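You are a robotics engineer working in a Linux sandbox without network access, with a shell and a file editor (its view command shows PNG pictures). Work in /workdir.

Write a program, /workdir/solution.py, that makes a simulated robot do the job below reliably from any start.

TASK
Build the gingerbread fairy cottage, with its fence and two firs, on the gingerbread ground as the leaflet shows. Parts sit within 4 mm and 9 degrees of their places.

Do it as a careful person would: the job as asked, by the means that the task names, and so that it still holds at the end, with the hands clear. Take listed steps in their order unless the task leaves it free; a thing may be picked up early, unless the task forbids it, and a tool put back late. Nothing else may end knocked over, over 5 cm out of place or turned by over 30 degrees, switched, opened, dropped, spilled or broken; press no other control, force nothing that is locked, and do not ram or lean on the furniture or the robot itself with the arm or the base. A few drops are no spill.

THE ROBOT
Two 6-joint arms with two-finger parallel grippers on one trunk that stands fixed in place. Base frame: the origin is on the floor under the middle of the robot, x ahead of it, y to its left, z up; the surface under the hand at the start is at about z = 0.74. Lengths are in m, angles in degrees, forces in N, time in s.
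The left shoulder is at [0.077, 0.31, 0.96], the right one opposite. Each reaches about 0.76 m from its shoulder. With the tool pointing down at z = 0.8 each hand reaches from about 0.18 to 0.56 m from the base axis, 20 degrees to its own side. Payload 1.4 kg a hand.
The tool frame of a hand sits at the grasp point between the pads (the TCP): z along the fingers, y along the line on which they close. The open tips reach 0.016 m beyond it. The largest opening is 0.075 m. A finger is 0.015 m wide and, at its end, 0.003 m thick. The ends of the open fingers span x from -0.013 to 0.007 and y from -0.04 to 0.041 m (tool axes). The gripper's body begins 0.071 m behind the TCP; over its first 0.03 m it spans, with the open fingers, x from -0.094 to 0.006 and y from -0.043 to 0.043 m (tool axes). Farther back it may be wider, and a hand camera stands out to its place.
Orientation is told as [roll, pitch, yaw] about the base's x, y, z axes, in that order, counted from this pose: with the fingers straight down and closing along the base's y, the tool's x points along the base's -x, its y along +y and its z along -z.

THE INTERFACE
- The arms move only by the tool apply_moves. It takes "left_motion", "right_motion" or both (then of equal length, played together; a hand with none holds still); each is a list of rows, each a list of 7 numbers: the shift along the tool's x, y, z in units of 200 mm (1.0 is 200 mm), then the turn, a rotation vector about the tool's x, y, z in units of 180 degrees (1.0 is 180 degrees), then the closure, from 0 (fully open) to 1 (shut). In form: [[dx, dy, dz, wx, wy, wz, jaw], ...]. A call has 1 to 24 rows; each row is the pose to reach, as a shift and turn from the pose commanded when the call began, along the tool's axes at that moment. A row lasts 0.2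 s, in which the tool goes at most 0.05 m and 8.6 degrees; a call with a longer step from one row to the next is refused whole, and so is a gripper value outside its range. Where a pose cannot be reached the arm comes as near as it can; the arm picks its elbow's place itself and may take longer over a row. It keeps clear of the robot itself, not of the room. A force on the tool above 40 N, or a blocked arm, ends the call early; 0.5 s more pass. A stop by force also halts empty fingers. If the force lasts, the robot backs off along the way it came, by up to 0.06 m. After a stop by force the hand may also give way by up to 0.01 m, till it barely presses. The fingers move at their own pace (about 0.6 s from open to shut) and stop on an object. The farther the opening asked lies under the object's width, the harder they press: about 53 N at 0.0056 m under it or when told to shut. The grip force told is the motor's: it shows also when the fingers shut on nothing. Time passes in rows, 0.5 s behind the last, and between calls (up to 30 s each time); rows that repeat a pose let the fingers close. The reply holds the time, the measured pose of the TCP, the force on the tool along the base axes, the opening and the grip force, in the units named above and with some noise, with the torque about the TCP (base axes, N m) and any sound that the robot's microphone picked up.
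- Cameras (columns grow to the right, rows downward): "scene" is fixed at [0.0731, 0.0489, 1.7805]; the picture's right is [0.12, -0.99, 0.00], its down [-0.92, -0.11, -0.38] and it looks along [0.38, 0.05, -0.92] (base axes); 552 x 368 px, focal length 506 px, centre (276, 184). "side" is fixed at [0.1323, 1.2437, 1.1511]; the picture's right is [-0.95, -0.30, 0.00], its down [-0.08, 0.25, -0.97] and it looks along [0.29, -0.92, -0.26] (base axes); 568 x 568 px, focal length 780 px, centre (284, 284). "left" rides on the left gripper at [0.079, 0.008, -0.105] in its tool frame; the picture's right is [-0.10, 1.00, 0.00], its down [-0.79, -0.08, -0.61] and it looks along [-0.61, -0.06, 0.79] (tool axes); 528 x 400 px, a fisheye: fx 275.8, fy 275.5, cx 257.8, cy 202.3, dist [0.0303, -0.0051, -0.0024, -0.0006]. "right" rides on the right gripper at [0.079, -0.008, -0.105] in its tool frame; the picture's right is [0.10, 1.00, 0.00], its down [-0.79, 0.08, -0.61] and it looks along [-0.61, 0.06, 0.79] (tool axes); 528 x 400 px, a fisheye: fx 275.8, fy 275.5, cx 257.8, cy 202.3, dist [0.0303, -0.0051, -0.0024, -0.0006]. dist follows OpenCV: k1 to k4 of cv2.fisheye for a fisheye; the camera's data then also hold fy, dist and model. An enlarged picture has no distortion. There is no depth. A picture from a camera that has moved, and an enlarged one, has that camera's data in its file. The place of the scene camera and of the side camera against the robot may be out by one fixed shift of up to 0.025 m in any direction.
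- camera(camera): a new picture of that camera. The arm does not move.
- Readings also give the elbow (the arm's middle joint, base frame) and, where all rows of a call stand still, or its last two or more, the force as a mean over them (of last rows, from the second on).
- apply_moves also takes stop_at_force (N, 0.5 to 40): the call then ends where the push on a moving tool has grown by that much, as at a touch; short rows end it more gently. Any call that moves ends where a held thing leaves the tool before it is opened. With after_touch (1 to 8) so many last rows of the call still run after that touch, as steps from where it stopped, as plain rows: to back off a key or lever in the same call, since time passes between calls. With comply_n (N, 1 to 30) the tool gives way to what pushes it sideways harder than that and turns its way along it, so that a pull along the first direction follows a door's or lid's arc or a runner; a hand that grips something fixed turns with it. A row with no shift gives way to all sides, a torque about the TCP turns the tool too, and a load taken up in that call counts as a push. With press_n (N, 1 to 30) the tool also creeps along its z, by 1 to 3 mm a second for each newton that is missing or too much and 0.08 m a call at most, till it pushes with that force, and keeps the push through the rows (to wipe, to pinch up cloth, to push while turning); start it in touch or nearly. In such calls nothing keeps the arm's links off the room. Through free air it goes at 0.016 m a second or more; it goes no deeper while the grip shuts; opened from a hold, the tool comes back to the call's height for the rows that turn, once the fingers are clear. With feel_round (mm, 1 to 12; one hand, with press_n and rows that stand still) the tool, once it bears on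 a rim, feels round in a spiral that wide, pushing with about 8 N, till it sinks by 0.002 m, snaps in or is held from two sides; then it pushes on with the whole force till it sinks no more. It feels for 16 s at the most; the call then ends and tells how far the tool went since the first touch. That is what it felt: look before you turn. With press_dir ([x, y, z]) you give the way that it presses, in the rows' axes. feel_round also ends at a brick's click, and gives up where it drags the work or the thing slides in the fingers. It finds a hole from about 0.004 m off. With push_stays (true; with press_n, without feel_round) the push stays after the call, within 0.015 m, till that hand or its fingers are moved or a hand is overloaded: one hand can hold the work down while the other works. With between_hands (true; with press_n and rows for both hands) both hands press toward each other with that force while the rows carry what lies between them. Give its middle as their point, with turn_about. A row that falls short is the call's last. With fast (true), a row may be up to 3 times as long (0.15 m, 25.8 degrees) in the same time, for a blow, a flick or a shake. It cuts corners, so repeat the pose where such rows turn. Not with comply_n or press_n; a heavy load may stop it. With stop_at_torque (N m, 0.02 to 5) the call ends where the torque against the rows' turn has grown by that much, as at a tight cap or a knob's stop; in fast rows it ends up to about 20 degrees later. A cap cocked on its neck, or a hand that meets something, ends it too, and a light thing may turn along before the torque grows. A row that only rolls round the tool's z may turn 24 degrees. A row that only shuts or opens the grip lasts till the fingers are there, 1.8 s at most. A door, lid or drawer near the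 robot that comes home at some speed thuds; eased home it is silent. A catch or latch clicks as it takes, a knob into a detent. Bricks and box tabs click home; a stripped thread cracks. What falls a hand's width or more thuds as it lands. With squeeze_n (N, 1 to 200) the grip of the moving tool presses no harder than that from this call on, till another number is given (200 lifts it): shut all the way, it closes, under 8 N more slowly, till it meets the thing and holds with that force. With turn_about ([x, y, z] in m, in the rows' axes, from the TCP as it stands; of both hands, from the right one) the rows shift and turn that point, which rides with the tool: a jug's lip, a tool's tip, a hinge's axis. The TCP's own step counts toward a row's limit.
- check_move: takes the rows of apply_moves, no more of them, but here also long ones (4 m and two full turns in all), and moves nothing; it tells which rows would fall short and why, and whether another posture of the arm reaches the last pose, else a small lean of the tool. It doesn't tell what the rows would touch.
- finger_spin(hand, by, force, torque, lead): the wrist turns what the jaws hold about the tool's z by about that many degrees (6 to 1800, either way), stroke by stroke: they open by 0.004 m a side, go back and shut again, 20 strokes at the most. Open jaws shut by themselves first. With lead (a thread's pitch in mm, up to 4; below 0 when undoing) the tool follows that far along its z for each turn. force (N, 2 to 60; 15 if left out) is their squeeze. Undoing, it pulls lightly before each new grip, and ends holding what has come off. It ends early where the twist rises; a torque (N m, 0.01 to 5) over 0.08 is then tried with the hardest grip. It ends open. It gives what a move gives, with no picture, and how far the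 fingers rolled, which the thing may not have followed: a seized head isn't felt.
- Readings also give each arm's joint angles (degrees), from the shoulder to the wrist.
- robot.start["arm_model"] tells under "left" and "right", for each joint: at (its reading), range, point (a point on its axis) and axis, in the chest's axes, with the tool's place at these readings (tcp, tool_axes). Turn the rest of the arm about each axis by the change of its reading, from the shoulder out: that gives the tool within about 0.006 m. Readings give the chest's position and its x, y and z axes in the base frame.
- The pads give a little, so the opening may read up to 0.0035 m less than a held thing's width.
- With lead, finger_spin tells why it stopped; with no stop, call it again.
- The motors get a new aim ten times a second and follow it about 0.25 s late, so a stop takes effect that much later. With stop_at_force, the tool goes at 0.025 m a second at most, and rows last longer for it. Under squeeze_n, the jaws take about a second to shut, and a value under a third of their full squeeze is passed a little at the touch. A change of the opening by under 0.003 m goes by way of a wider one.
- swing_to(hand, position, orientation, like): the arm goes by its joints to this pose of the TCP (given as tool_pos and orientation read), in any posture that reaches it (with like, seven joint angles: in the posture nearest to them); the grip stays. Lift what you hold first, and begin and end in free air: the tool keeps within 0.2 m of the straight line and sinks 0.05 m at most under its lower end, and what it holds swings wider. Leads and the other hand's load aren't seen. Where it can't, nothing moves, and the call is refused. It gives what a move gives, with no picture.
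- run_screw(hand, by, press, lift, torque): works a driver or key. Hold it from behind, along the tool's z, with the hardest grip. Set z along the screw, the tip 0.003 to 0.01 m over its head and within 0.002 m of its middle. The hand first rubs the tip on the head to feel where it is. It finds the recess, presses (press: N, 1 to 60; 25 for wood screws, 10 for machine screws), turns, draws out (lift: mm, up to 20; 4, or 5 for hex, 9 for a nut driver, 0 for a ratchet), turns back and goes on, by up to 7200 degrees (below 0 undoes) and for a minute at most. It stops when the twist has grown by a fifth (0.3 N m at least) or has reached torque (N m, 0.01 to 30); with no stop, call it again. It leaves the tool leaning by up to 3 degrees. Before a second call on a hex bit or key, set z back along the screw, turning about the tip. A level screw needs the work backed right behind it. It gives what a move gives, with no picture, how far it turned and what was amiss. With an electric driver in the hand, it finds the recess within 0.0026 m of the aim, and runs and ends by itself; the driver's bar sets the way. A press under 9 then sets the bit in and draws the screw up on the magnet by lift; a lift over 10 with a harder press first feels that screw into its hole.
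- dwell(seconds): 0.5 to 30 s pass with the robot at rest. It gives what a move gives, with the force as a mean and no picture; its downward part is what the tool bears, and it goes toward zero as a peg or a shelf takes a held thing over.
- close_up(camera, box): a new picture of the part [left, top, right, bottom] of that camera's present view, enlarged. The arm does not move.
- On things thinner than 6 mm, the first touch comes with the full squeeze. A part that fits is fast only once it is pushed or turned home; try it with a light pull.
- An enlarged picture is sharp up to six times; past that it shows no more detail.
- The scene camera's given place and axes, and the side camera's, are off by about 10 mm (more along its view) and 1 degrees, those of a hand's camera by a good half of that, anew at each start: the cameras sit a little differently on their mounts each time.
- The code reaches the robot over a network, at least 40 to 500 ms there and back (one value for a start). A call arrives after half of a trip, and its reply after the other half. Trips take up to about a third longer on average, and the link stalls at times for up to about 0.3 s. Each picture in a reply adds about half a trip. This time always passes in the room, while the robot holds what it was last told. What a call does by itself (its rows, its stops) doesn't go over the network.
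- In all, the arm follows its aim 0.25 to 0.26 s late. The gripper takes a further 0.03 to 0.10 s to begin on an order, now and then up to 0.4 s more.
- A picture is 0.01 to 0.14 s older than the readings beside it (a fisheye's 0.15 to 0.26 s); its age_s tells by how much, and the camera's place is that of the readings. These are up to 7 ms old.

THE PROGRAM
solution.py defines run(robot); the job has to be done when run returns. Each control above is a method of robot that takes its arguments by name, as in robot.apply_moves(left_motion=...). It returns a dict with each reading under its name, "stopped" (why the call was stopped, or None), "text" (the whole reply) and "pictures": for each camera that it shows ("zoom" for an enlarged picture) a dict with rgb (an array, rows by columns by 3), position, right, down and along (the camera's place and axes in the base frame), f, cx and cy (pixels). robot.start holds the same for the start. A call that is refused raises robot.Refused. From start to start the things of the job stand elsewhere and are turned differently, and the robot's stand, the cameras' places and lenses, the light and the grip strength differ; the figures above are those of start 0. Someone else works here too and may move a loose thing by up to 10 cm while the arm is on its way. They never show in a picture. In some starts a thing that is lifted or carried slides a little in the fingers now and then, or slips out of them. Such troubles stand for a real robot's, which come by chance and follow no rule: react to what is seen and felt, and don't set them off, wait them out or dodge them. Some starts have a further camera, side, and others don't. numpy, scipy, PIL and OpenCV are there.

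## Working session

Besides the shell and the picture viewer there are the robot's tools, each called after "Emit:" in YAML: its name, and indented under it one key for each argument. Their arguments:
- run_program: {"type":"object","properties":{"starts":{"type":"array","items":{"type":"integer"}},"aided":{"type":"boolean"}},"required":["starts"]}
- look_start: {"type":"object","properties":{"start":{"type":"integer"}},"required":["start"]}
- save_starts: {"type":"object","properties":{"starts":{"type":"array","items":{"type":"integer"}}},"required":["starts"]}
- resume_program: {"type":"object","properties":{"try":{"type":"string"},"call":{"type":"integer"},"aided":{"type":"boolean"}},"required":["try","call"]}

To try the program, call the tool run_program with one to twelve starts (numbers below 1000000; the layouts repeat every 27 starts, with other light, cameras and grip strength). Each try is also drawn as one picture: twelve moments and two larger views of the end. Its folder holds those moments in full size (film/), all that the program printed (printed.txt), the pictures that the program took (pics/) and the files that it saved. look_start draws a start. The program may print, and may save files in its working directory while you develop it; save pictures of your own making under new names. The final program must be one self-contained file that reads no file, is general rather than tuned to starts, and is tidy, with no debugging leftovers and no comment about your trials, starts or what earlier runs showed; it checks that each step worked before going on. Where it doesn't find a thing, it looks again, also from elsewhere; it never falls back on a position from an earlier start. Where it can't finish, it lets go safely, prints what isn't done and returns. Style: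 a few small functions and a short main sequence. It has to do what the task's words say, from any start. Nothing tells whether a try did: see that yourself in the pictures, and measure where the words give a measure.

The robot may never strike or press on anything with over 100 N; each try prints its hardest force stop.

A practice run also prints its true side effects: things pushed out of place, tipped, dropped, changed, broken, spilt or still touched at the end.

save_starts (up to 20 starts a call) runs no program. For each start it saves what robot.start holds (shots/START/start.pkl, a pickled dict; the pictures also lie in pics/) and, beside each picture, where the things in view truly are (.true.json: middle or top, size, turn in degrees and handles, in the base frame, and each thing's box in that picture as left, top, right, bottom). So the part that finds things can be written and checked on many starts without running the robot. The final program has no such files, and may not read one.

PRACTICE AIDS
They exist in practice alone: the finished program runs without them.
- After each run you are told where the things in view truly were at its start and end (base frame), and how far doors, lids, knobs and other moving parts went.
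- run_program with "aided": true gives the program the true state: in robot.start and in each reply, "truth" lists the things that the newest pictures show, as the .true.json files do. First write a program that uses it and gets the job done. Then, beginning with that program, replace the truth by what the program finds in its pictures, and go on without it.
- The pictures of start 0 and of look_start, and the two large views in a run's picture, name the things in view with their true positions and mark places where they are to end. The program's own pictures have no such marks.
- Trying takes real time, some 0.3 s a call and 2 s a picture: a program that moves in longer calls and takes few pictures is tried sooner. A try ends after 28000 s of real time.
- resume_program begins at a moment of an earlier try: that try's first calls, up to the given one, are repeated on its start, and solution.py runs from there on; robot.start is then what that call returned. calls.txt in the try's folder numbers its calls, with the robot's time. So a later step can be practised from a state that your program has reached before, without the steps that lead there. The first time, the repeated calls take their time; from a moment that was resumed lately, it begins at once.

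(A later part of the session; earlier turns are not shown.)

```bash
cd /workdir && cat src/80_work.py
```

```text
# ---------------------------------------------------------------- handling the parts

def let_go(room, arm, grip):
    """Opens the fingers a little for the part to settle between them, then as far as there is room, and draws them back."""
    arm.load = None
    arm.play([arm.q])
    away = arm.T @ pose(grip.out * (grip.back + 3))
    obstacles = np.r_[room.things(), room.limbs(room.other(arm))]
    roomy = [wide for wide in (28, 38, 50) if keeps_off(hand(wide), np.array([arm.T, away]), obstacles).min() > 6]
    arm.jaws(max(arm.opening, min(grip.width + 4, WIDEST)), rows=4)
    arm.jaws(max([grip.opening] + roomy))
    arm.slide(away, pace=0.25, rest=1)


def approach(room, arm, grip, part, views, within=np.eye(4)):
    """Brings the open hand to a part, looks once more and puts the fingers round it. Gives the tool's pose on the part."""
    expected = part.T @ within @ grip.T
    arm.opening = grip.opening
    room.travel(arm, arm.solve(part.T @ within @ grip.away), rest=1)
    if not measure(room, [part], views + [snap(room, arm, part.centre, part.shape.radius + 15)]):
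        raise Trouble(f"the {part.shape.name} is no longer where it was")
    goal, trim = part.T @ within @ grip.T, np.zeros(6)
    if norm(gap(expected, goal) * (1, 1, 1, 1.5, 1.5, 1.5)) > 18:
        raise Trouble(f"the {part.shape.name} has moved")
    arm.slide(goal @ pose(grip.out * grip.back))
    try:
        near = goal @ pose(grip.out * 8 * grip.by_shoulders)
        arm.slide(near @ pose(grip.out * 12), pace=0.25)
        for _ in range(3):
            passed, miss = arm.stroke(near @ pose(grip.out * 10), near, 1.5, trim)
            if passed > -1.5 and norm(np.cross(gap(near, arm.T)[:3], grip.out)) < 2:
                break
            trim += 0.8 * miss
        if grip.by_shoulders and passed > -3.5:
            passed, _ = arm.stroke(near, goal, 1, trim)
        if passed < -3.5 - grip.by_neck:
            raise Trouble(f"something is in the way of the fingers at the {part.shape.name}")
    except Trouble:
        arm.slide(goal @ pose(grip.out * grip.back), pace=0.25)
        raise
    return grip.T @ nudge(gap(goal, arm.T) * (1, 0, 1, 0, 1, 0))


def grasp(room, hold, part, views):
    arm, grip = hold.arm, hold.grip
    held = approach(room, arm, grip, part, views)
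    part.squash = np.maximum(part.squash, np.eye(3)[np.abs(held[:3, 1]).argmax()] * max(1.8 / grip.width, 0.04))
    if not arm.clasp(grip.width):
        let_go(room, arm, grip)
        raise Trouble(f"the fingers missed the {part.shape.name}")
    arm.load, arm.grasp, part.built = part, held, False


def pick(room, hold, part, views):
    arm, rise = hold.arm, headroom(room, part)
    room.park(room.other(arm))
    grasp(room, hold, part, views)
    arm.slide(shift(z=rise) @ arm.tool(arm.aim), pace=0.25)


def meeting(room, giver, hold):
    """A posture of the giver in which the other arm can take the part over, and its weight does not twist the grip."""
    part, taker = giver.load, hold.arm
    turns = pose(turn=Rotation.random(30000, RANDOM.integers(1000)).as_rotvec(degrees=True))
    turns[::3] = spin(Z, RANDOM.uniform(0, 360, 10000)) @ UPRIGHT
    middles = RANDOM.uniform((260, -120, 860), (500, 160, 1020), (30000, 3))
    poses = pose(middles) @ turns @ pose(-part.shape.middle)
    q = np.array([[arm.solve(poses @ grip.T), arm.solve(poses @ grip.away)] for arm, grip in ((giver, giver.grip), (taker, hold.grip))])
    tool = poses @ giver.grasp
    lever = np.cross(middles - tool[:, :3, 3], tool[:, :3, 1])[:, 2]
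    cost = strain(q).max(1).sum(0) + rows_between(giver.q, q[0, 0]) / 20 + rows_between(taker.q, q[1, 0]) / 40 + abs(lever) / 20
    cost += 10 * (1 - poses[:, 2, 1]) * (giver.grip.by_shoulders or hold.grip.by_shoulders)
    obstacles = room.things(but=[part])
    for k in np.argsort(cost)[:40]:
        between = norm(giver.balls(q[0, 0, k])[:, None] - taker.balls(q[1, 0, k])).min()
        space = min(room.clearance(giver, q[0, :, k], obstacles).min(), room.clearance(taker, q[1, :, k], obstacles).min())
        if cost[k] < 100 and between > 120 and space > 25:
            return q[0, 0, k]
    raise Trouble("the hands find no place to meet")


def hand_over(room, giver, hold):
    part, taker = giver.load, hold.arm
    room.park(taker)
    room.travel(giver, meeting(room, giver, hold), rest=1)
    views = [snap(room, giver, part.centre, part.shape.radius + 15)]
    if not examine(room, taker, [part], views, least=2):
        raise Trouble(f"the {part.shape.name} cannot be made out in the hand")
    if not takeover(giver.grip, hold, least=1):
        raise Trouble(f"the {part.shape.name} has shifted in the hand")
    grasp(room, hold, part, views)
    let_go(room, giver, giver.grip)


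def set_down(room, arm, pull=0 * Z):
    """Lays what a hand holds on the table, as flat as the grip allows, clear of all things and of a pull on the ground."""
    part, count, outline = arm.load, 20000, thin(arm.load.shape.cloud, 80)
    lying = UPRIGHT @ spin(Z, RANDOM.uniform(0, 360, count)) if part.shape is ROLL else spin(X, RANDOM.choice((0, 180), count))
    tilts = RANDOM.normal(size=(count, 3)) * RANDOM.choice((0, 15, 45), (count, 1))
    poses = pose(lifted(RANDOM.uniform(*room.table, (count, 2)), 0), tilts) @ spin(Z, RANDOM.uniform(0, 360, count))
    poses = poses @ lying @ pose(-part.shape.middle)
    points = put(poses, outline)
    lawns = put(pose(np.outer((0, 0.5, 1), pull)) @ room.ground.T, GROUND.cloud).reshape(-1, 3)
    taken = np.r_[points_on(room.known(but=[part])), room.racks, lawns]
    space, to_board = (KDTree(np.r_[things[:, :2], [(0, 0)]]).query(points[..., :2])[0].min(1) for things in (taken, room.boards))
    poses[:, 2, 3] += TABLE + 3 + 8 * (to_board < 10) - points[..., 2].min(1)
    q = arm.solve(np.stack([poses @ arm.grasp, poses @ arm.grip.away, shift(z=50) @ poses @ arm.grasp], 1))
    cost = strain(q).max(1) + np.ptp(points[..., 2], axis=1) / 4 + rows_between(arm.q, q[:, 0]) / 10 + 15 * (to_board < 30)
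    cost += 2 * np.maximum(40 - space, 0) + 3 * np.maximum(box_distance(points[..., :2], *room.table).max(1), 0) + 100 * (space < 20)
    obstacles = room.things(but=[part])
    for k in np.argsort(cost)[:np.sum(cost < 100)]:
        if room.clearance(arm, q[k], obstacles, hand(arm.grip.opening)).min() > 3:
            room.travel(arm, q[k, 2])
            arm.slide(poses[k] @ arm.grasp, pace=0.25, rest=1)
            return let_go(room, arm, arm.grip)
    raise Trouble(f"no free spot for the {part.shape.name}")


# ---------------------------------------------------------------- bringing things within reach

def tow(room, riders, ways, pull, views):
    """Pulls things over the table, with a finger that is put in or behind the first of them."""
    hold = cheapest(holds(room, riders[0], riders[0].T, pull, ways), riders[0])
    arm = hold.arm
    room.park(room.other(arm))
    approach(room, arm, hold.grip, riders[0], views)
    start, end = arm.T, pose(pull) @ arm.T
    try:
        for _ in range(4):
            arm.slide(pose((end - arm.T)[:3, 3] * (1, 1, 0)) @ arm.tool(arm.aim), pace=0.1, rest=2)
            if (end - arm.T)[:3, 3] @ unit(pull) < 8:
                break
    finally:
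        for part in riders:
            room.found(part, pose((arm.T - start)[:3, 3] * (1, 1, 0)) @ part.T)
        arm.play([arm.q] * 2)
        arm.slide(arm.T @ shift(z=-hold.grip.back), pace=0.25)


def draw_rack_near(room, part):
    """Pulls the rack in which a part stands a little nearer, by the foremost plate in it."""
    racked = [other for other in room.known() if other.T[2, 1] > 0.95 and other.shape is not ROLL and not other.built]
    riders = sorted((other for other in racked if norm(other.centre - part.centre) < 180), key=lambda other: other.centre[0])
    if part not in riders or part.centre[0] < 500:
        raise Trouble(f"no hand can bring the {part.shape.name} to its place")
    views, normal = locate(room, riders[0]), riders[0].T[:3, 2] * (1, 1, 0)
    tow(room, riders, [grip for grip in grips(riders[0].shape) if grip.width == 7], -50 * np.sign(normal[0]) * normal, views)
    room.racks = np.r_[room.racks, points_on(riders)]


def hooks(way):
    """Grips on the ground with one finger in a slot and the other in the air, to pull it along the way (its own axes)."""
    found = []
    for x, y, *halves in RINGS:
        slot, half = shift(x, y) @ spin(Z, 90 * np.argmax(halves)), max(halves) - 17
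        lengthwise = way @ slot[:3, 0]
        for spot in np.linspace(-half, half, 5) if abs(lengthwise) < 0.45 else [half * np.sign(lengthwise)]:
            pin = slot @ shift(spot)
            cost = abs(np.cross(pin[:3, 3], way)[2]) / 15 - pin[:3, 3] @ way / 40
            for flip, side, lean in grid((0, 180), (1, -1), (-15, 0, 15)):
                T = pin @ spin(Z, flip) @ spin(Y, lean) @ DOWN @ spin(X, 9 * side) @ shift(0, -side * 39, -9)
                found.append(Grip(GROUND, T, WIDEST, cost + abs(lean) / 15 - 3 * T[:3, 2] @ way))
    return found


def berth(room, pull, points):
    """How far the points keep from the ground while it is shifted."""
    local = put(inv(pose(np.outer(np.linspace(0.1, 1, 10), pull)) @ room.ground.T), points)
    return box_distance(local[..., :2], (-160, -110), (160, 110)).min(initial=100)


def in_way(room, pull):
    loose = [part for part in room.parts if part.shape in (ROOF, ROLL) and part.on_table]
    return [part for part in loose if pull.any() and berth(room, pull, points_on([part])) < 10]


def rehearse(room, grounds):
    """How hard the job would be with the ground at each of the poses: the fewer holds will do for a part, the harder."""
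    trial, costs, built = copy.copy(room), np.zeros(len(grounds)), np.zeros((0, 4))
    trial.leaflet = room.leaflet[:0]
    for k, part in enumerate(room.parts):
        if not part.built:
            trial.parts = room.parts[k:]
            starts = {(hold.arm, hold.grip) for hold in pickups(trial, part)}
            free = [(twin, [grip for grip in grips(part.shape) if keeps_off(hand(grip.opening), twin @ [grip.T, grip.away], built).min() > 2])
                    for twin in twins(part.shape, part.place)]
            trial.parts = []
            for n, ground in enumerate(grounds):
                goals = [hold for twin, ways in free for hold in holds(trial, part, ground @ twin, (part.entry + HOVER) * Z, ways)]
                costs[n] += 30 * np.exp(-len(goals) / 4) + 6 * np.exp(-sum((goal.arm, goal.grip) in starts for goal in goals) / 2)
        built = np.r_[built, lifted(put(part.place, part.shape.cloud), 0)]
    return costs


def best_pull(room):
    """The shift of the ground that makes the job easiest, as far as table, racks and boards allow; none if it gains little."""
    x, y = room.ground.T[:2, 3]
    pulls = grid(np.arange(max(335, room.table[0][0] + 70), 470, 25) - x, np.arange(-160, 161, 20), (0,))
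    least = [min(wanted, berth(room, 0 * Z, points) - 2) for wanted, points in ((22, room.racks), (6, room.boards))]
    pulls = [pull for pull in pulls if norm(pull) > 25 and -20 < y + pull[1] < 130 and
             berth(room, pull, room.racks) > least[0] and berth(room, pull - 20 * unit(pull), room.boards) > least[1]]
    pulls = np.array([0 * Z] + thin(pulls, 25))
    effort = [3 * pull.any() + norm(pull) / 100 + 1.5 * len(in_way(room, pull)) for pull in pulls]
    return pulls[np.argmin(rehearse(room, pose(pulls) @ room.ground.T) + effort)]


def draw_ground(room, pull):
    """Shifts the ground, after laying aside what is in its way."""
    for part in in_way(room, pull):
        views = locate(room, part)
        pick(room, cheapest(pickups(room, part), part), part, views)
        set_down(room, room.holder(part), pull)
    views = locate_ground(room)
    tow(room, [room.ground], hooks(unit(pull) @ room.ground.T[:3, :3]), pull, views)
    locate_ground(room)


def bring_near(room):
    """Pulls the racks and the ground nearer, where the hands could not reach all over them."""
    for _ in range(4):
        try:
            for arm in room.arms:
                if arm.load:
                    set_down(room, arm)
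            for part in room.parts:
                if part.shape not in (ROOF, ROLL) and not part.built and not pickups(room, part):
                    draw_rack_near(room, part)
            pull = best_pull(room)
            if not pull.any():
                return
            draw_ground(room, pull)
        except Trouble as trouble:
            print(f"{trouble}; trying again")


# ---------------------------------------------------------------- putting the parts in

def twin_of(room, part, T):
    """Of a part's place and its twin, the one that is nearer to the pose T."""
    return min(twins(part.shape, part.place), key=lambda twin: norm(gap(room.ground.T @ twin, T)[3:]))


def offset(room, part, point):
    """How a point of the part lies off its place, and how the part is turned, in the place's axes."""
    off = gap(room.ground.T @ twin_of(room, part, part.T) @ pose(point), part.T @ pose(point))
    off[5] *= part.shape is not ROLL
    return off


def seated(room, part):
    """Whether a part sits well within the limits. A plate cannot be far out along its slot, nor too deep in it."""
    off = offset(room, part, part.shape.middle)
    if part.shape not in (ROOF, ROLL):
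        off[:2] *= 0.5, 1 if off[1] > 0 else 0.5
    elif part.shape is ROLL and room.holder(part):
        off[:2] *= 1, 0.3
    return norm(off[:3]) < 3 and norm(off[3:]) < 5


def leaning(room, part):
    """Whether a plate has its foot down in its slot, however it leans."""
    off = offset(room, part, (0, 6, 0))
    return part.shape not in (ROOF, ROLL) and norm(off[:3] * (0.5, 1, 0.7)) < 3.5 and norm(off[4:]) < 5 and abs(off[3]) < 30


def start_in(arm, part, goal, aside, trim):
    """Dabs a plate lightly at the mouth of its slot, and tells if it went in.

    A tab goes with one corner first, well inside the slot, and is then drawn to the slot's end.
    A gable that is held by the shoulders is left to hang as it will.
    """
    swing = np.clip(gap(goal, part.T)[3], -9, 9) * arm.grip.by_shoulders
    first, steps = shift(z=part.entry) @ goal @ shift(z=aside) @ spin(X, swing), None
    if part.place[2, 3] < 0:
        foot = part.shape.prisms[0].loops[0]
        half = foot[foot[:, 1] == 0, 0].max()
        tilt = min(np.degrees(2.2 / half), 3.5)
        ways = {end: first @ shift(end * (half - 1.5)) @ spin(Z, -end * tilt) @ shift(-end * half) for end in (1, -1)}
        end = max(ways, key=lambda end: min(8, ease(arm.solve(np.array([np.eye(4), shift(z=10)]) @ ways[end] @ arm.grasp)).min()))
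        first, steps = ways[end], pose(np.array([(3.5, -4, 0), (3.5, -4.5, 0), (3, -5.5, 0)]) * (end, 1, 1))
    arm.slide(shift(z=10) @ first @ arm.grasp)
    _, miss = arm.stroke(shift(z=9) @ first @ arm.grasp, first @ arm.grasp, 4, trim)
    trim += 0.6 * miss
    if steps is not None:
        arm.play(arm.solve(first @ steps @ arm.grasp) + trim)
    return (first - part.T)[2, 3] > 2.5


def push_home(arm, part, goal, trim):
    """Lowers a plate in stages, with a little circling that grows where it sticks. Tells if it got down."""
    height, sway = part.entry - 5, 1.2
    while sway < 5:
        heights = np.linspace(height, max(height - 14, -4), 9)[1:]
        turn = np.arange(8) * np.pi / 2.5
        circling = np.c_[np.cos(turn), np.sin(turn), np.zeros(8)] * sway * np.linspace(1.5, 0, 8)[:, None].clip(0, 1)
        arm.play(arm.solve(goal @ pose(circling[:, [0, 2, 1]] + np.outer(heights, Y)) @ arm.grasp) + trim)
        over = (part.T - goal)[2, 3]
        if heights[-1] == -4 and over < 2:
            return True
        height, sway = (height, sway + 1.8) if over > heights[-1] + 5.9 else (heights[-1], sway)
    return False


def lay_on(arm, part, goal, trim):
    """Lowers a roof into its hooks, or the roll to just over the ridge, where the fingers would meet the roofs."""
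    end = shift(z=3 * (part.shape is ROLL)) @ goal @ arm.grasp
    arm.slide(shift(z=part.entry) @ end)
    for _ in range(4):
        passed, miss = arm.stroke(shift(z=part.entry - 1) @ end, end, 2, trim)
        if norm((arm.T - end)[:2, 3]) < 1.5:
            break
        trim += 0.6 * miss
    return passed > -2.5


def watch(room, arm, part, wanted=lambda: True):
    """Measures a part and the ground with both cameras."""
    observer, radius = room.other(arm), part.shape.radius + 46
    target = (part.centre + put(room.ground.T @ part.place, part.shape.middle[None])[0]) / 2
    return examine(room, observer, [part, room.ground], [snap(room, each, target, radius) for each in (observer, arm)], 2, wanted)


def insert(room, arm, part, place):
    """Puts the held part into a place, which is told in the ground's frame, while the other hand watches."""
    observer, trim = room.other(arm), np.zeros(6)
    room.park(observer)
    hover = shift(z=part.entry + HOVER) @ room.ground.T @ place @ arm.grasp
    room.travel(arm, arm.solve(hover))
    arm.bound = np.array([hover, room.ground.T @ place @ arm.grasp, room.ground.T @ place @ arm.grip.away])
    try:
        target = put(room.ground.T @ place, part.shape.middle[None])[0] + (0, 0, part.entry / 2)
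        vantage(room, observer, [part, room.ground], target, part.shape.radius + 46, [(arm.T @ arm.mount)[:3, 3]])
        for aside in 0, 0, 0.8, -0.8, 0, 1.5, -1.5:
            if not watch(room, arm, part):
                raise Trouble(f"the {part.shape.name} cannot be made out over its place")
            goal = room.ground.T @ place
            try:
                if part.shape in (ROOF, ROLL):
                    down = lay_on(arm, part, goal, trim)
                else:
                    down = start_in(arm, part, goal, aside, trim) and push_home(arm, part, goal, trim)
                if down:
                    watch(room, arm, part, lambda: seated(room, part))
                if down and seated(room, part):
                    let_go(room, arm, arm.grip)
                    return watch(room, arm, part, lambda: seated(room, part))
            finally:
                if arm.load:
                    arm.slide(shift(z=(hover - arm.tool(arm.aim))[2, 3]) @ arm.tool(arm.aim), pace=0.25, rest=2)
    finally:
        arm.bound = arm.bound[:0]
    raise Trouble(f"the {part.shape.name} does not go in")


def straighten(room, part, views):
    """Sets a leaning plate upright, with fingers that close round it but do not grip it."""
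    place = twin_of(room, part, part.T)
    ways = [Grip(part.shape, grip.T, width, grip.cost + 30 / width - grip.T[1, 3] / 15)
            for grip in grips(part.shape) if grip.width == 7 for width in (20, 38, 60)]
    hold = cheapest(holds(room, Part(part.shape), room.ground.T @ place, 0 * Z, ways), part)
    room.park(room.other(hold.arm))
    approach(room, hold.arm, hold.grip, room.ground, views, within=place)
    for opening in np.linspace(hold.grip.opening, 9.5, 4)[1:]:
        hold.arm.jaws(opening, rows=2)
    part.T = room.ground.T @ place
    let_go(room, hold.arm, Grip(part.shape, hold.grip.T, 7))


def stop_over(room, part, spare):
    """Stands a part in a spare place for a while."""
    place, part.place = part.place, spare
    try:
        build(room, part, attempts=3)
    finally:
        part.place, part.built = place, False


def carry_in(room, part, views, whim):
    """Takes a part up, hands it over as need be and puts it in, or else makes that possible. Tells if it sits."""
    hold = plan(room, part, whim)
    spare = perch(room, part) if hold is None or hold.cost > 20 else None
    if spare is not None:
        return stop_over(room, part, spare)
    if hold is None:
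        return set_down(room, room.holder(part)) if room.holder(part) else bring_near(room)
    if not room.holder(part):
        pick(room, hold, part, views)
    while isinstance(hold.then, Hold):
        hand_over(room, hold.arm, hold.then)
        hold = hold.then
    return insert(room, hold.arm, part, twin_of(room, part, hold.then))


def build(room, part, attempts=10):
    """Brings a part into its place from wherever it is, and tries again where a step does not work."""
    for attempt in range(attempts):
        try:
            if attempt:
                locate_ground(room)
            held = room.holder(part)
            views = [] if held else locate(room, part)
            if not held and not seated(room, part) and leaning(room, part):
                straighten(room, part, views)
            elif not held and seated(room, part) or carry_in(room, part, views, whim=min(attempt, 3)):
                part.built = True
                return
        except Trouble as trouble:
            print(f"{trouble}; trying again")
    raise Trouble(f"the {part.shape.name} could not be put in")


# ---------------------------------------------------------------- the job

def secure(room, parts):
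    """Checks parts that are built in and mends them. One that cannot be mended but is still in stays as it is."""
    for part in parts:
        try:
            build(room, part, attempts=4)
        except Trouble:
            if not part.built:
                raise
            print(f"The {part.shape.name} may not sit well.")


def allot(room):
    """Gives each part its place. Of like parts the nearest goes first, to the place that is farthest from its arm."""
    for shape in dict.fromkeys(part.shape for part in room.parts):
        like = [part for part in room.parts if part.shape is shape]
        shoulder = (60, 300 * room.free_arm(like[0].centre[1]).side)
        places = sorted((item[1:] for step in LEAFLET for item in step if item[0] is shape),
                        key=lambda item: -norm((room.ground.T @ item[0])[:2, 3] - shoulder))
        for part, T, (place, entry) in zip(like, sorted((part.T for part in like), key=lambda T: T[0, 3]), places):
            part.T, part.place, part.entry = T, place, entry


def touches(part, other):
    return part.shape.distance(put(inv(part.place) @ other.place, other.shape.cloud)).min() < 3


def uppermost(room):
    """The parts that are built in and bear no other, but for the walls, which cannot come loose."""
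    built = [part for part in room.parts if part.built]
    return [part for k, part in enumerate(built) if part.shape is not WALL and not any(touches(later, part) for later in built[k + 1:])]


def assemble(room):
    """Builds the parts in, in the leaflet's order. Those that a part will rest on are checked before it, and all at the end."""
    for part in room.parts:
        if not part.built:
            secure(room, [other for other in uppermost(room) if touches(part, other)])
            build(room, part)
    secure(room, uppermost(room))


def run(robot):
    room = Room(robot)
    try:
        for arm in room.arms:
            arm.anchor()
            room.park(arm)
        learn_arms(room, glimpse(robot))
        survey(room)
        allot(room)
        bring_near(room)
        assemble(room)
    except Trouble as trouble:
        print(f"Stopped because {trouble}. Not built in:", ", ".join(part.shape.name for part in room.parts if not part.built))
    for arm in room.arms:
        with contextlib.suppress(Trouble):
            if arm.load:
                set_down(room, arm)
            room.park(arm)
```

```bash
cd /workdir && cat src/25_parts.py src/40_arm.py src/70_grips.py
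```

```text
BEAD = 0.5  # height of an icing line's middle over its face
GABLE = mirrored((58, 0), (58, 29.5), (72, 47.6), (78, 64.4), (72.8, 69.5), (66.4, 63.1), (46.9, 82.6), (46.9, 40.6),
                 (37.6, 40.6), (37.6, 84), (35, 94.5), (0, 129.6))
GABLE_ICING = [[(-32.5, 90), (0, 122.5), (32.5, 90)], scallops(-30, 30, 84, 4, 5)]
DOORWAY_GABLE = Shape("doorway gable", [Prism("ginger", GABLE, [[(15.2, 14.3), (-15.2, 14.3), *arc(0, 46.6, 15.2, 180, 0, 6)]])],
                      GABLE_ICING + [[(18, 11.7), (-18, 11.7), *arc(0, 47, 18, 180, 0, 6), (18, 11.7)]],
                      spans=[(0, 7, 90, 14), (36.5, 23, 0, 43), (-36.5, 23, 0, 43)], neck=(87.5, 73))
WINDOW_GABLE = Shape("window gable", [Prism("ginger", GABLE, [arc(0, 52, 12.7, 360, 30, 11)])],
                     GABLE_ICING + [arc(0, 52, 15, 0, 360, 12)], spans=[(0, 21, 90, 42)], neck=(87.5, 73))
WALL = Shape("wall", [Prism("ginger", mirrored((34, 0), (35.7, 1.7), (35.7, 30.8), (44.7, 30.8), (44.7, 1.7), (46.4, 0), (58, 0), (58, 60)))],
             [frame(0, 33.2, 14, 12.2), [(0, 21), (0, 45.4)], [(-14, 33.2), (14, 33.2)], scallops(-32, 32, 56.7, 4, 5.2)],
             spans=[(x, 30, 90, 60) for x in (-20, 0, 20)])
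DOOR = Shape("door", [Prism("red", [(-15, 0), (15, 0), *arc(0, 42.6, 15, 0, 180, 6)])],
             [[(-10.2, 16.5), (10.2, 16.5), *arc(0, 42.9, 10.2, 0, 180, 6), (-10.2, 16.5)]],
             spans=[(0, 14, 0, 30), (0, 34, 0, 30)], neck=(29, 30), step=1.5)
FENCE = Shape("fence", [Prism("ginger", mirrored((45, 0), (45, 39), (36, 50), (27, 39), (18, 50), (9, 39), (0, 50)))],
              [[(x, 15), (x, 41)] for x in range(-36, 37, 18)] + [[(-42, 31.7), (42, 31.7)]],
              spans=[(x, 25, 90, 50) for x in (-18, 0, 18)])
FORK = Shape("forked fir half", [Prism("fir", mirrored((24, 0), (24, 12), *tiers(12), (10.7, 84), (6.6, 84), (4.6, 82), (4.6, 47.4)))],
             snow(12), spans=[(0, 43, 0, 56), (0, 4, 0, 48)], neck=(61, 38))
POINT = Shape("pointed fir half", [Prism("fir", mirrored((4.6, 37.2), (4.6, 2), (6.6, 0), *tiers(0), (0, 92)))],
              snow(0) + [scallops(-11, 11, 68.8, 2, 5.2)], spans=[(0, 31, 0, 56), (0, 57, 0, 38)], neck=(49, 38))
ROOF = Shape("roof", [Prism("cocoa", frame(0, 0, 46, 60)[:4]), Prism("red", arc(0, 0, 8.8, 0, 345, 23), low=3.5, high=18)],
             lattice(), step=4, faces=(1,))
ROLL = Shape("ridge roll", [Prism("wafer", arc(0, 0, 6.5, 0, 345, 23), low=-60, high=60)], covers=[])
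RINGS = [(-55, 65, 61, 6), (-55, -15, 61, 6), (-76, -41, 6, 18), (0, -80, 48, 6), (95, 52, 27, 6), (98, -45, 27, 6)]
GROUND = Shape("ground", [Prism("lawn", [corner for k, (x, y) in enumerate(frame(0, 0, 140, 90)[:4])
                                         for corner in arc(x, y, 10, 90 * k - 90, 90 * k, 2)], low=-15.5, high=0)],
               [frame(*ring) for ring in RINGS], step=4, faces=(1,),
               covers=[lifted(frame(0, 0, 166, 116) + frame(0, 0, 146, 96), -19)])

# The leaflet: each part, its place on the ground, and how far above that place it first meets something.
UPRIGHT, CROSSWISE = spin(X, 90), spin(Z, 90) @ spin(X, 90)
LEAFLET = [
    [(DOORWAY_GABLE, shift(-55, -15, -12) @ UPRIGHT, 12), (WINDOW_GABLE, shift(-55, 65, -12) @ UPRIGHT, 12)],
    [(WALL, shift(x, 25, 0) @ CROSSWISE, 80) for x in (-96.2, -13.8)],
    [(FENCE, shift(0, -80, -12) @ UPRIGHT, 12), (DOOR, shift(-76, -41, -12) @ CROSSWISE, 12)],
    [(ROOF, shift(-55 + 36 * side, 25, 86.8) @ spin(Y, 45 * side), 10) for side in (-1, 1)],
    [(ROLL, shift(-55, 25, 125) @ UPRIGHT, 12)],
    [(FORK, shift(x, y, -12) @ UPRIGHT, 12) for x, y, _, _ in RINGS[4:]],
    [(POINT, shift(x, y, 0) @ CROSSWISE, 72) for x, y, _, _ in RINGS[4:]]]


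# ---------------------------------------------------------------- the arms

LIMITS = np.array([[-148, 173], [-88, 118], [34, 175], [-88, 88], [2, 178], [-118, 118]])
UPPER_ARM, FOREARM, KINK = 264, np.hypot(245, 60), np.arctan2(60, 245)
DOWN = spin(Y, 180)
WIDEST = 75
STICK = np.array([0.6, 1, 1.2, 1, 0.9, 0.9])  # how far each joint's aim has to move before the joint follows
LAG = np.array([0.08, 0.3, 0.1, 0.1, 0.2, 0.12])  # how far a slowly moving joint trails its aim


def chain(side, q):
    """The frames of shoulder, elbow, forearm's end, wrist and tool at the joint angles q."""
    q = np.moveaxis(q, -1, 0)
    shoulder = shift(60, 300 * side, 960) @ spin(Z, -side * q[0]) @ shift(20) @ spin(Y, q[1])
    elbow = shoulder @ shift(z=UPPER_ARM) @ spin(Y, q[2])
    bend = elbow @ shift(-60, 0, 245) @ spin(Y, q[3])
    wrist = bend @ shift(z=74) @ spin(X, side * (90 - q[4]))
    return shoulder, elbow, bend, wrist, wrist @ spin(Z, -side * q[5]) @ shift(44, 0, 166.5)


def joints(side, T):
    """The joint angles for tool poses; too far a pose gives a straight elbow."""
    x, y, z = np.moveaxis(put(T, np.array([[-44, 0, -166.5]]))[..., 0, :] - (60, 300 * side, 960), -1, 0)
    turn = np.arctan2(y, x)
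    R = spin(Z, -np.degrees(turn)) @ T
    pitch = np.arctan2(R[..., 0, 2], R[..., 2, 2]) % (2 * np.pi)
    lean, roll = np.arcsin(-R[..., 1, 2].clip(-1, 1)), np.arctan2(R[..., 1, 0], R[..., 1, 1])
    out, up = np.hypot(x, y) - 20 - 74 * np.sin(pitch), z - 74 * np.cos(pitch)
    fold = np.arccos(((out ** 2 + up ** 2 - UPPER_ARM ** 2 - FOREARM ** 2) / (2 * UPPER_ARM * FOREARM)).clip(-1, 1))
    lift = np.arctan2(out, up) - np.arctan2(FOREARM * np.sin(fold), UPPER_ARM + FOREARM * np.cos(fold))
    angles = -side * turn, lift, fold + KINK, pitch - lift - fold - KINK, np.pi / 2 - side * lean, -side * roll
    return np.degrees(np.stack(angles, -1))


def ease(q):
    """How many degrees the joints keep from their limits."""
    return np.minimum(q - LIMITS[:, 0], LIMITS[:, 1] - q).min(-1)


def box_distance(points, low, high):
    return np.maximum(np.subtract(low, points), points - high).max(-1)


class Hand:
    """The shape of a gripper with its camera, in the tool's frame."""
    middle, radius, covers = np.array([0, 0, -95]), 135, ()
    corners = np.r_[grid((-97, 7), (-45, 45), (-69, -100)), grid((65, 110), (-25, 25), (-95, -150)),
                    grid((-76, -12), (-32, 32), (-205,))]

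    def __init__(self, opening):
        self.opening = opening
        self.tips = grid((-7, 7), (-opening / 2 - 3, opening / 2 + 3), (16,))

    def distance(self, points):
        x, y, z = np.moveaxis(points, -1, 0)
        side, back = np.abs(y) - self.opening / 2, np.interp(z, (-62, -47, -26, 16), (-95, -65, -41, -7))
        finger = np.max([x - 7, 0.75 * (back - x), z - 16, -71 - z, -side, side - 3 - 0.15 * (16 - z)], 0)
        motor = np.max([np.hypot(x + 44, y) - 32, z + 100, -205 - z], 0)
        boxes = [box_distance(points, *ends) for ends in (((-97, -45, -100), (7, 45, -69)),
                 ((65, -25, -150), (110, 25, -95)), ((-44, -15, -145), (65, 15, -120)))]
        return np.min([finger, motor, *boxes], 0)

    def cloud(self):
        points = grid(np.arange(-97, 112, 8), np.arange(-56, 57, 8), np.arange(-200, 17, 8))
        fingers = grid((-6, 6), (-self.opening / 2 - 2, self.opening / 2 + 2), np.arange(16, -40, -5))
        return np.r_[points[np.abs(self.distance(points) + 3) < 4], self.tips, fingers]


@functools.cache
def hand(opening):
    return Hand(opening)


def camera_pose(picture):
    T = pose(np.multiply(picture["position"], 1000))
    T[:3, :3] = Rotation.from_matrix(np.transpose([picture[k] for k in ("right", "down", "along")])).as_matrix()
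    return T


class Arm:
    """One arm. q is what its motors read and aim is what they were last told; T is where the tool truly is."""

    def __init__(self, robot, name):
        self.robot, self.name, self.side = robot, name, 1 if name == "left" else -1
        self.offset, self.base = np.zeros(6), np.eye(4)
        self.load = self.grasp = None
        self.bound = np.zeros((0, 4, 4))  # poses of the tool that it is about to take
        self.read(robot.start)
        self.aim, self.opening = self.q, self.width
        self.lens = robot.start["pictures"][name]
        self.mount = self.told_mount = inv(self.T) @ camera_pose(self.lens)

    def told(self, q):
        return chain(self.side, q)[-1]

    def tool(self, q):
        return self.base @ self.told(q + self.offset)

    def solve(self, T):
        return joints(self.side, inv(self.base) @ T) - self.offset

    @property
    def T(self):
        return self.tool(self.q)

    @property
    def hand(self):
        return hand(round(max(self.opening, self.width)))

    @property
    def grip(self):
        return Grip(self.load.shape, self.grasp, max(self.width + 1, 7))

    def balls(self, q):
        """The middles of balls of 50 mm radius that cover the links."""
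        _, elbow, bend, wrist, _ = (self.base @ link for link in chain(self.side, q + self.offset))
        return np.concatenate([put(elbow, np.array([[0, 0, -90], [0, 0, 0], [-60, 0, 70], [-60, 0, 150]])),
                               put(bend, np.array([[0, 0, 0], [-60, 0, 74]])), put(wrist, np.zeros((1, 3)))], -2)

    def call(self, control, **arguments):
        try:
            return getattr(self.robot, control)(**arguments)
        except self.robot.Refused as refusal:
            raise Trouble(f"the {self.name} arm refused: {refusal}") from refusal

    def read(self, reply):
        told = pose(np.multiply(reply[self.name + "_tool_pos"], 1000))
        told[:3, :3] = Rotation.from_euler("xyz", reply[self.name + "_orientation"], degrees=True).as_matrix()
        self.note(told @ DOWN)
        self.width, self.squeeze = reply[self.name + "_width"] * 1000, reply[self.name + "_finger_force"]

    def note(self, told):
        self.q = joints(self.side, told)
        if self.load:
            self.load.T = self.T @ inv(self.grasp)

    def anchor(self):
        """Tells the arm to stay where it is, so that its aim is known."""
        self.aim, T = self.q, self.told(self.q)
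        angles = Rotation.from_matrix((T @ inv(DOWN))[:3, :3]).as_euler("xyz", degrees=True)
        self.read(self.call("swing_to", hand=self.name, position=(T[:3, 3] / 1000).tolist(), orientation=angles.tolist()))

    def play(self, path, **options):
        """Plays joint angles, one set to a row."""
        for part in np.array_split(np.asarray(path), -(-len(path) // 24)):
            steps = gap(self.told(self.aim), self.told(part)) / (200, 200, 200, 180, 180, 180)
            rows = np.c_[steps, np.full(len(steps), np.clip(1 - self.opening / WIDEST, 0, 1))]
            reply = self.call("apply_moves", **{self.name + "_motion": rows.tolist()}, **options)
            self.aim = part[-1]
            self.read(reply)
            halted = reply["stopped"] or next((key for key in reply if "out of reach" in key), None)
            if halted:
                self.read(self.call("dwell", seconds=2))
                self.anchor()
            if self.load and self.squeeze < 1:
                lost, self.load = self.load, None
                raise Trouble(f"the {lost.shape.name} slipped out of the {self.name} hand")
            if halted:
                raise Trouble(f"the {self.name} arm was stopped: {halted}")

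    def follow(self, path, pace=1.0, rest=0):
        """Goes along close-set joint angles, starting and ending gently."""
        path = np.r_[[self.aim], path]
        T = self.told(path)
        steps = gap(T[:-1], T[1:])
        effort = np.max([norm(steps[:, :3]) / 46, norm(steps[:, 3:]) / 8, np.abs(np.diff(path, axis=0)).max(1) / 12], 0)
        marks = np.r_[0, np.cumsum(effort + 1e-9)]
        rows = np.cumsum([0.5] + [1] * int(marks[-1] / pace) + [0.5] + [0] * rest)
        self.play(np.transpose([np.interp(rows / rows[-1] * marks[-1], marks, column) for column in path.T]))

    def slide(self, T, pace=0.6, rest=0):
        """Takes the tool straight to the pose."""
        start = self.tool(self.aim)
        path = self.solve(start @ nudge(np.linspace(0, gap(start, T), 12)[1:]))
        if ease(path).min() < 0:
            raise Trouble(f"the {self.name} arm is at the end of its reach")
        self.follow(path, pace, rest)

    def stroke(self, start, end, beyond, trim):
        """Goes slowly from start to end and some mm beyond, so that every joint arrives with its friction taken up.

        trim is added to the joints' aim. Gives how far beyond the end the tool got, and the joints' miss apart from that.
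        """
        way = unit(end[:3, 3] - start[:3, 3])
        first, last, far = self.solve(np.array([start, end, pose(way * beyond) @ end]))
        sense = np.where(last - first > -0.02, 1, -1)
        first -= sense * np.maximum(0, STICK - 0.6 * np.abs(last - first))
        self.play(np.r_[[first], np.linspace(first, last, 8), np.linspace(last, far, 4)[1:]] + sense * LAG + trim)
        passed = way @ (self.T - end)[:3, 3]
        return passed, self.solve(pose(way * passed) @ end) - self.q

    def jaws(self, opening, rows=1):
        self.opening = opening
        self.play([self.aim] * rows)

    def clasp(self, width):
        """Shuts the fingers gently and only a little beyond the width, for the parts crush. Tells if they hold something.

        Where a part gives under them, the call ends early and is repeated.
        """
        self.opening = max(min(width - 3.3, 0.89 * width), 4)
        for _ in range(3):
            with contextlib.suppress(Trouble):
                self.play([self.aim] * 8, squeeze_n=7)
                break
        return self.squeeze > 1.5 and self.width < width + 3

    def photo(self, target, radius):
        """An enlarged picture of a ball of space."""
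        x, y, z = put(inv(self.T @ self.mount), target[None])[0]
        size = np.array(self.lens["rgb"].shape[1::-1])
        spot = self.lens["f"] * np.arctan2(np.hypot(x, y), z) * unit(np.array([x, y])) + (self.lens["cx"], self.lens["cy"])
        half = np.clip(self.lens["f"] * np.arctan2(radius, norm(np.array([x, y, z]))), 40, 190)
        spot = spot.clip(half, size - half)
        box = np.r_[spot - half, spot + half].round().tolist()
        picture = self.call("close_up", camera=self.name, box=box)["pictures"]["zoom"]
        self.note(camera_pose(picture) @ inv(self.told_mount))
        return picture
# ---------------------------------------------------------------- choosing grips

HOVER = 13  # how far a part waits over the first thing that it will meet
ROUND_ABOUT = {0: 4, -13: 4, 13: 4, -25: 1.5, 25: 1.5}  # leans round the roll, and how far past its axis the fingers then reach


class Grip:
    """A pose of the tool on a shape, with the width held there and how awkward it is.

    Before it grips and after it lets go, the hand has the given opening and stands back:
    along its fingers, or up the plate where it holds that by the neck.
    """

    def __init__(self, shape, T, width, cost=0.0):
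        self.T, self.width, self.cost = T, width, cost
        self.opening = min(round(width) + 12, WIDEST)
        self.by_neck = shape.neck is not None and abs(T[0, 1]) > 0.9 and T[1, 2] < -0.57
        self.by_shoulders = self.by_neck and width > 60  # a gable only just fits between the fingers, and swings there
        x, y, z = put(inv(T), shape.cloud).T
        self.out = T[1, :3] if self.by_neck else -Z
        self.back = 30 if self.by_neck else 26 - z[(np.abs(x) < 12) & (np.abs(y) < self.opening / 2 + 5)].min(initial=-6)
        self.away = T @ pose(self.out * self.back)


def twins(shape, place):
    """A place, and the same with the part turned about."""
    both = [place, place @ spin(Z if shape is ROOF else Y, 180)]
    return [T @ spin(Z, angle) for T in both for angle in ROUND_ABOUT] if shape is ROLL else both


def crowds(shape):
    """For each way in which a shape is built in: the obstacles that stand close by then, in the shape's frame."""
    items = [item for step in LEAFLET for item in step]
    for k, (other, place, _) in enumerate(items):
        for twin in twins(shape, place) if other is shape and shape in (WALL, DOOR, POINT) else ():
            points = put(inv(twin), np.concatenate([put(T, built.cloud) for built, T, _ in items[:k]]))
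            yield lifted(points[(shape.distance(points) < 45) & (points[:, 1] > 25)], 0)


def face_grips(shape):
    """Fingers on both faces of a plate: for each direction the best few, and the best that fit among its neighbours.

    They cost more than grips on the edges, for they dent the plate.
    """
    body, found, neighbours = shape.prisms[0], [], list(crowds(shape))[:2]
    x, y = (grid(np.arange(-72, 73, 3), np.arange(-66, 67, 3)) + shape.middle[:2]).T
    for angle in range(-180, 180, 30) if shape is ROOF else (-120, -105, -90, -75, -60, *range(-48, 49, 8), 60, 75, 90, 105, 120):
        poses = pose(np.c_[x, y, 0 * x]) @ spin(Z, angle) @ spin(X, 90) @ shift(z=-8)
        cover = (body.rim(put(poses, grid((-6, -3, 0, 3, 6), (0,), (1, 5, 9, 13)))) < -0.5).mean(1)
        poses, cover = poses[cover > 0.6], cover[cover > 0.6]
        behind_tips = np.arange(0, 120, 2)
        depth = ((body.rim(put(poses, grid((0,), (0,), 16 - behind_tips))) < 0) * behind_tips).max(1)
        aside = np.abs(put(inv(poses), shape.middle[None])[:, 0, 0])
        cost = (1 if shape is ROOF else (angle / 50) ** 2) + aside / 25 + 4 * (1 - cover) + np.abs(depth - 22) / 12
        order = np.argsort(cost)
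        order = order[depth[order] < 45]
        for flipped in poses, poses @ spin(Z, 180):
            free = order[keeps_off(hand(7), flipped[order], lifted(thin(shape.cloud, 120), 0)) > -0.1]
            chosen = []
            for k in free:
                if len(chosen) < 3 and all(norm((poses[k] - poses[j])[:3, 3]) > 15 for j in chosen):
                    chosen.append(k)
            for crowd in neighbours if len(free) and abs(angle) < 70 else ():
                space = keeps_off(hand(19), flipped[free], crowd)
                chosen += [free[np.argmin(cost[free] + 10 / np.maximum(space, 0.1))]] * int(space.max() > 3)
            found += [Grip(shape, flipped[k], 7, cost[k] + 4) for k in set(chosen)]
    return found


def crosswise_grips(shape, centre, width, depth, leans, cost):
    """Fingers that close along y of the centre, come down its z and reach depth beyond it with their lower corner."""
    poses = {lean: spin(Y, lean) @ DOWN @ shift(z=depth - 16 - 5 * abs(np.tan(np.radians(lean)))) for lean in leans}
    return [Grip(shape, centre @ spin(Z, flip) @ T, width, cost + (lean / 35) ** 2) for lean, T in poses.items() for flip in (0, 180)]


def neck_grips(shape, y, width):
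    """Fingers that come from the top on both edges of a plate, with their lower corner in the middle of the edge."""
    poses = {lean: spin(Y, lean) @ DOWN @ shift(np.clip(lean / 5, -6, 6), 0, -16) for lean in range(-45, 46, 9)}
    return [Grip(shape, shift(y=y) @ spin(X, -90) @ spin(Z, flip) @ T, width, (lean / 35) ** 2) for lean, T in poses.items() for flip in (90, -90)]


@functools.cache
def grips(shape):
    """All ways to hold a shape."""
    if shape is ROLL:
        return [grip for along in (-40, -20, 0, 20, 40) for angle, depth in ROUND_ABOUT.items() for grip in crosswise_grips(
            shape, shift(z=along) @ spin(Z, angle) @ spin(X, -90) @ spin(Z, 90), 13, depth, range(-45, 46, 15),
            abs(along) / 25 + (angle / 12) ** 2)]
    found = face_grips(shape)
    if shape is ROOF:
        return found + [grip for heading in range(0, 180, 15) for grip in crosswise_grips(
            shape, shift(z=11) @ spin(Z, heading), 18, 5.5, (-35, -24, -12, 0, 12, 24, 35), abs(np.sin(np.radians(heading))))]
    for x, y, heading, width in shape.spans:
        for face in 0, 180:
            found += crosswise_grips(shape, shift(x, y) @ spin(X, face) @ spin(Z, heading + 90), width, 2.5, range(-30, 31, 15), 2)
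    return found + (neck_grips(shape, *shape.neck) if shape.neck else [])


class Hold:
    """An arm with a grip, and what follows: a place to put the part in, or the hold that takes it over."""

    def __init__(self, arm, grip, cost, then=None):
        self.arm, self.grip, self.cost, self.then = arm, grip, cost, then


def strain(q):
    """How awkward joint angles are; a posture that will not do counts a hundred."""
    slack = np.minimum(ease(q), 80 - np.abs(q[..., 4] - 90))
    return np.where(slack > 3, 8 / np.maximum(slack, 3), 100)


def holds(room, part, T, move, ways):
    """The holds that can take or leave a part at the pose T, and move it from there by that shift."""
    obstacles, points, found = room.things(but=[part]), put(T, part.shape.cloud), []
    lowest = points[:, 2].min() + (15 if np.ptp(points[:, 2]) > 45 and part.shape is not ROOF else 0)
    for opening in sorted({grip.opening for grip in ways}):
        alike = [grip for grip in ways if grip.opening == opening]
        tool, away = T @ [grip.T for grip in alike], T @ [grip.away for grip in alike]
        too_low = put(tool, hand(opening).tips)[..., 2].min(1) < lowest - 2
        for arm in room.arms:
            q = arm.solve(np.stack([tool, away, pose(move / 2) @ tool, pose(move) @ tool], 1))
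            effort = strain(q).max(1) + 100 * too_low
            chosen = np.nonzero(effort < 100)[0]
            if len(chosen):
                spaces = room.clearance(arm, q[chosen].reshape(-1, 6), obstacles, hand(opening)).reshape(-1, 4).min(1)
                found += [Hold(arm, alike[k], effort[k] + 10 / space, T) for k, space in zip(chosen, spaces) if space > 2]
    return found


def cheapest(found, part):
    """The best of the holds, with a little chance so that one which fails is not tried for ever."""
    if not found:
        raise Trouble(f"no hand can get at the {part.shape.name}")
    return min(found, key=lambda hold: hold.cost + hold.grip.cost + 0.7 * RANDOM.random())


def takeover(grip, goal, least=5):
    """What it costs to hand a part over from a grip to the goal's, or None where the hands would come too near."""
    between = inv(grip.T) @ goal.grip.T
    space = hand(grip.opening).distance(put(between, hand(goal.grip.opening).cloud)).min()
    return 4 + between[2, 2] + 2 * between[1, 1] ** 2 + 12 / space if space > least else None


def headroom(room, part):
    """How far a part has to be raised to come free."""
    heights = np.arange(5, 100, 5)
    space = keeps_off(part.shape, pose(np.outer(heights, Z)) @ part.T, room.things(but=[part]))
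    if part.built and space.min() < -2.5:
        raise Trouble(f"another part rests on the {part.shape.name}")
    return max(35, heights[space < 3].max(initial=0) + 10)


def pickups(room, part):
    return holds(room, part, part.T, headroom(room, part) * Z, grips(part.shape))


def plan(room, part, whim=0):
    """The first of the holds that bring a part to its place, or None. whim adds chance, and weighs against the present grip."""
    holder, plans = room.holder(part), []
    own = [holder.grip] if holder else []
    starts = {(hold.arm, hold.grip): hold.cost for hold in ([Hold(holder, own[0], 0)] if holder else pickups(room, part))}
    ways = grips(part.shape) + own
    goals = [hold for twin in twins(part.shape, part.place)
             for hold in holds(room, part, room.ground.T @ twin, (part.entry + HOVER) * Z, ways)]
    for goal in goals:
        goal.cost += 4 * whim * (goal.grip in own)
    for swaps in range(3):
        for goal in goals:
            goal.cost += goal.grip.cost + whim * RANDOM.random()
        plans += [(goal.cost + starts[goal.arm, goal.grip], goal) for goal in goals if (goal.arm, goal.grip) in starts]
        if swaps == 2 or not starts or any(cost < 14 + 12 * swaps for cost, _ in plans):
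            return min(plans, key=lambda item: item[0], default=(0, None))[1]
        best = {(goal.arm, goal.grip): goal for goal in sorted(goals, key=lambda goal: -goal.cost) if goal.grip not in own}
        takers, goals = sorted(best.values(), key=lambda goal: goal.cost), []
        for arm in room.arms:
            others = [goal for goal in takers if goal.arm is not arm]
            for grip in ways:
                choice = others[:10] + thin(others[10:], 60 if (arm, grip) in starts else 12)
                options = [(cost + goal.cost, k) for k, goal in enumerate(choice) if (cost := takeover(grip, goal))]
                if options:
                    goals.append(Hold(arm, grip, min(options)[0], choice[min(options)[1]]))


def perch(room, part):
    """A free place of a fir, where one arm can stand a small part and the other can take it on to its own place, or None."""
    host, taken = {DOOR: FORK, FORK: FORK, POINT: POINT}.get(part.shape), [other.place for other in room.parts if other.built or other is part]
    ways, standing, before = [], copy.copy(part), part.place
    for place in (place for step in LEAFLET for shape, place, _ in step if shape is host):
        if not any(place is other for other in taken):
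            standing.T, part.place = room.ground.T @ place, place
            legs = plan(room, part), plan(room, standing)
            ways += [(legs[0].cost + legs[1].cost, place)] if all(legs) else []
    part.place = before
    return min((way for way in ways if way[0] < 24), key=lambda way: way[0], default=(0, None))[1]
```

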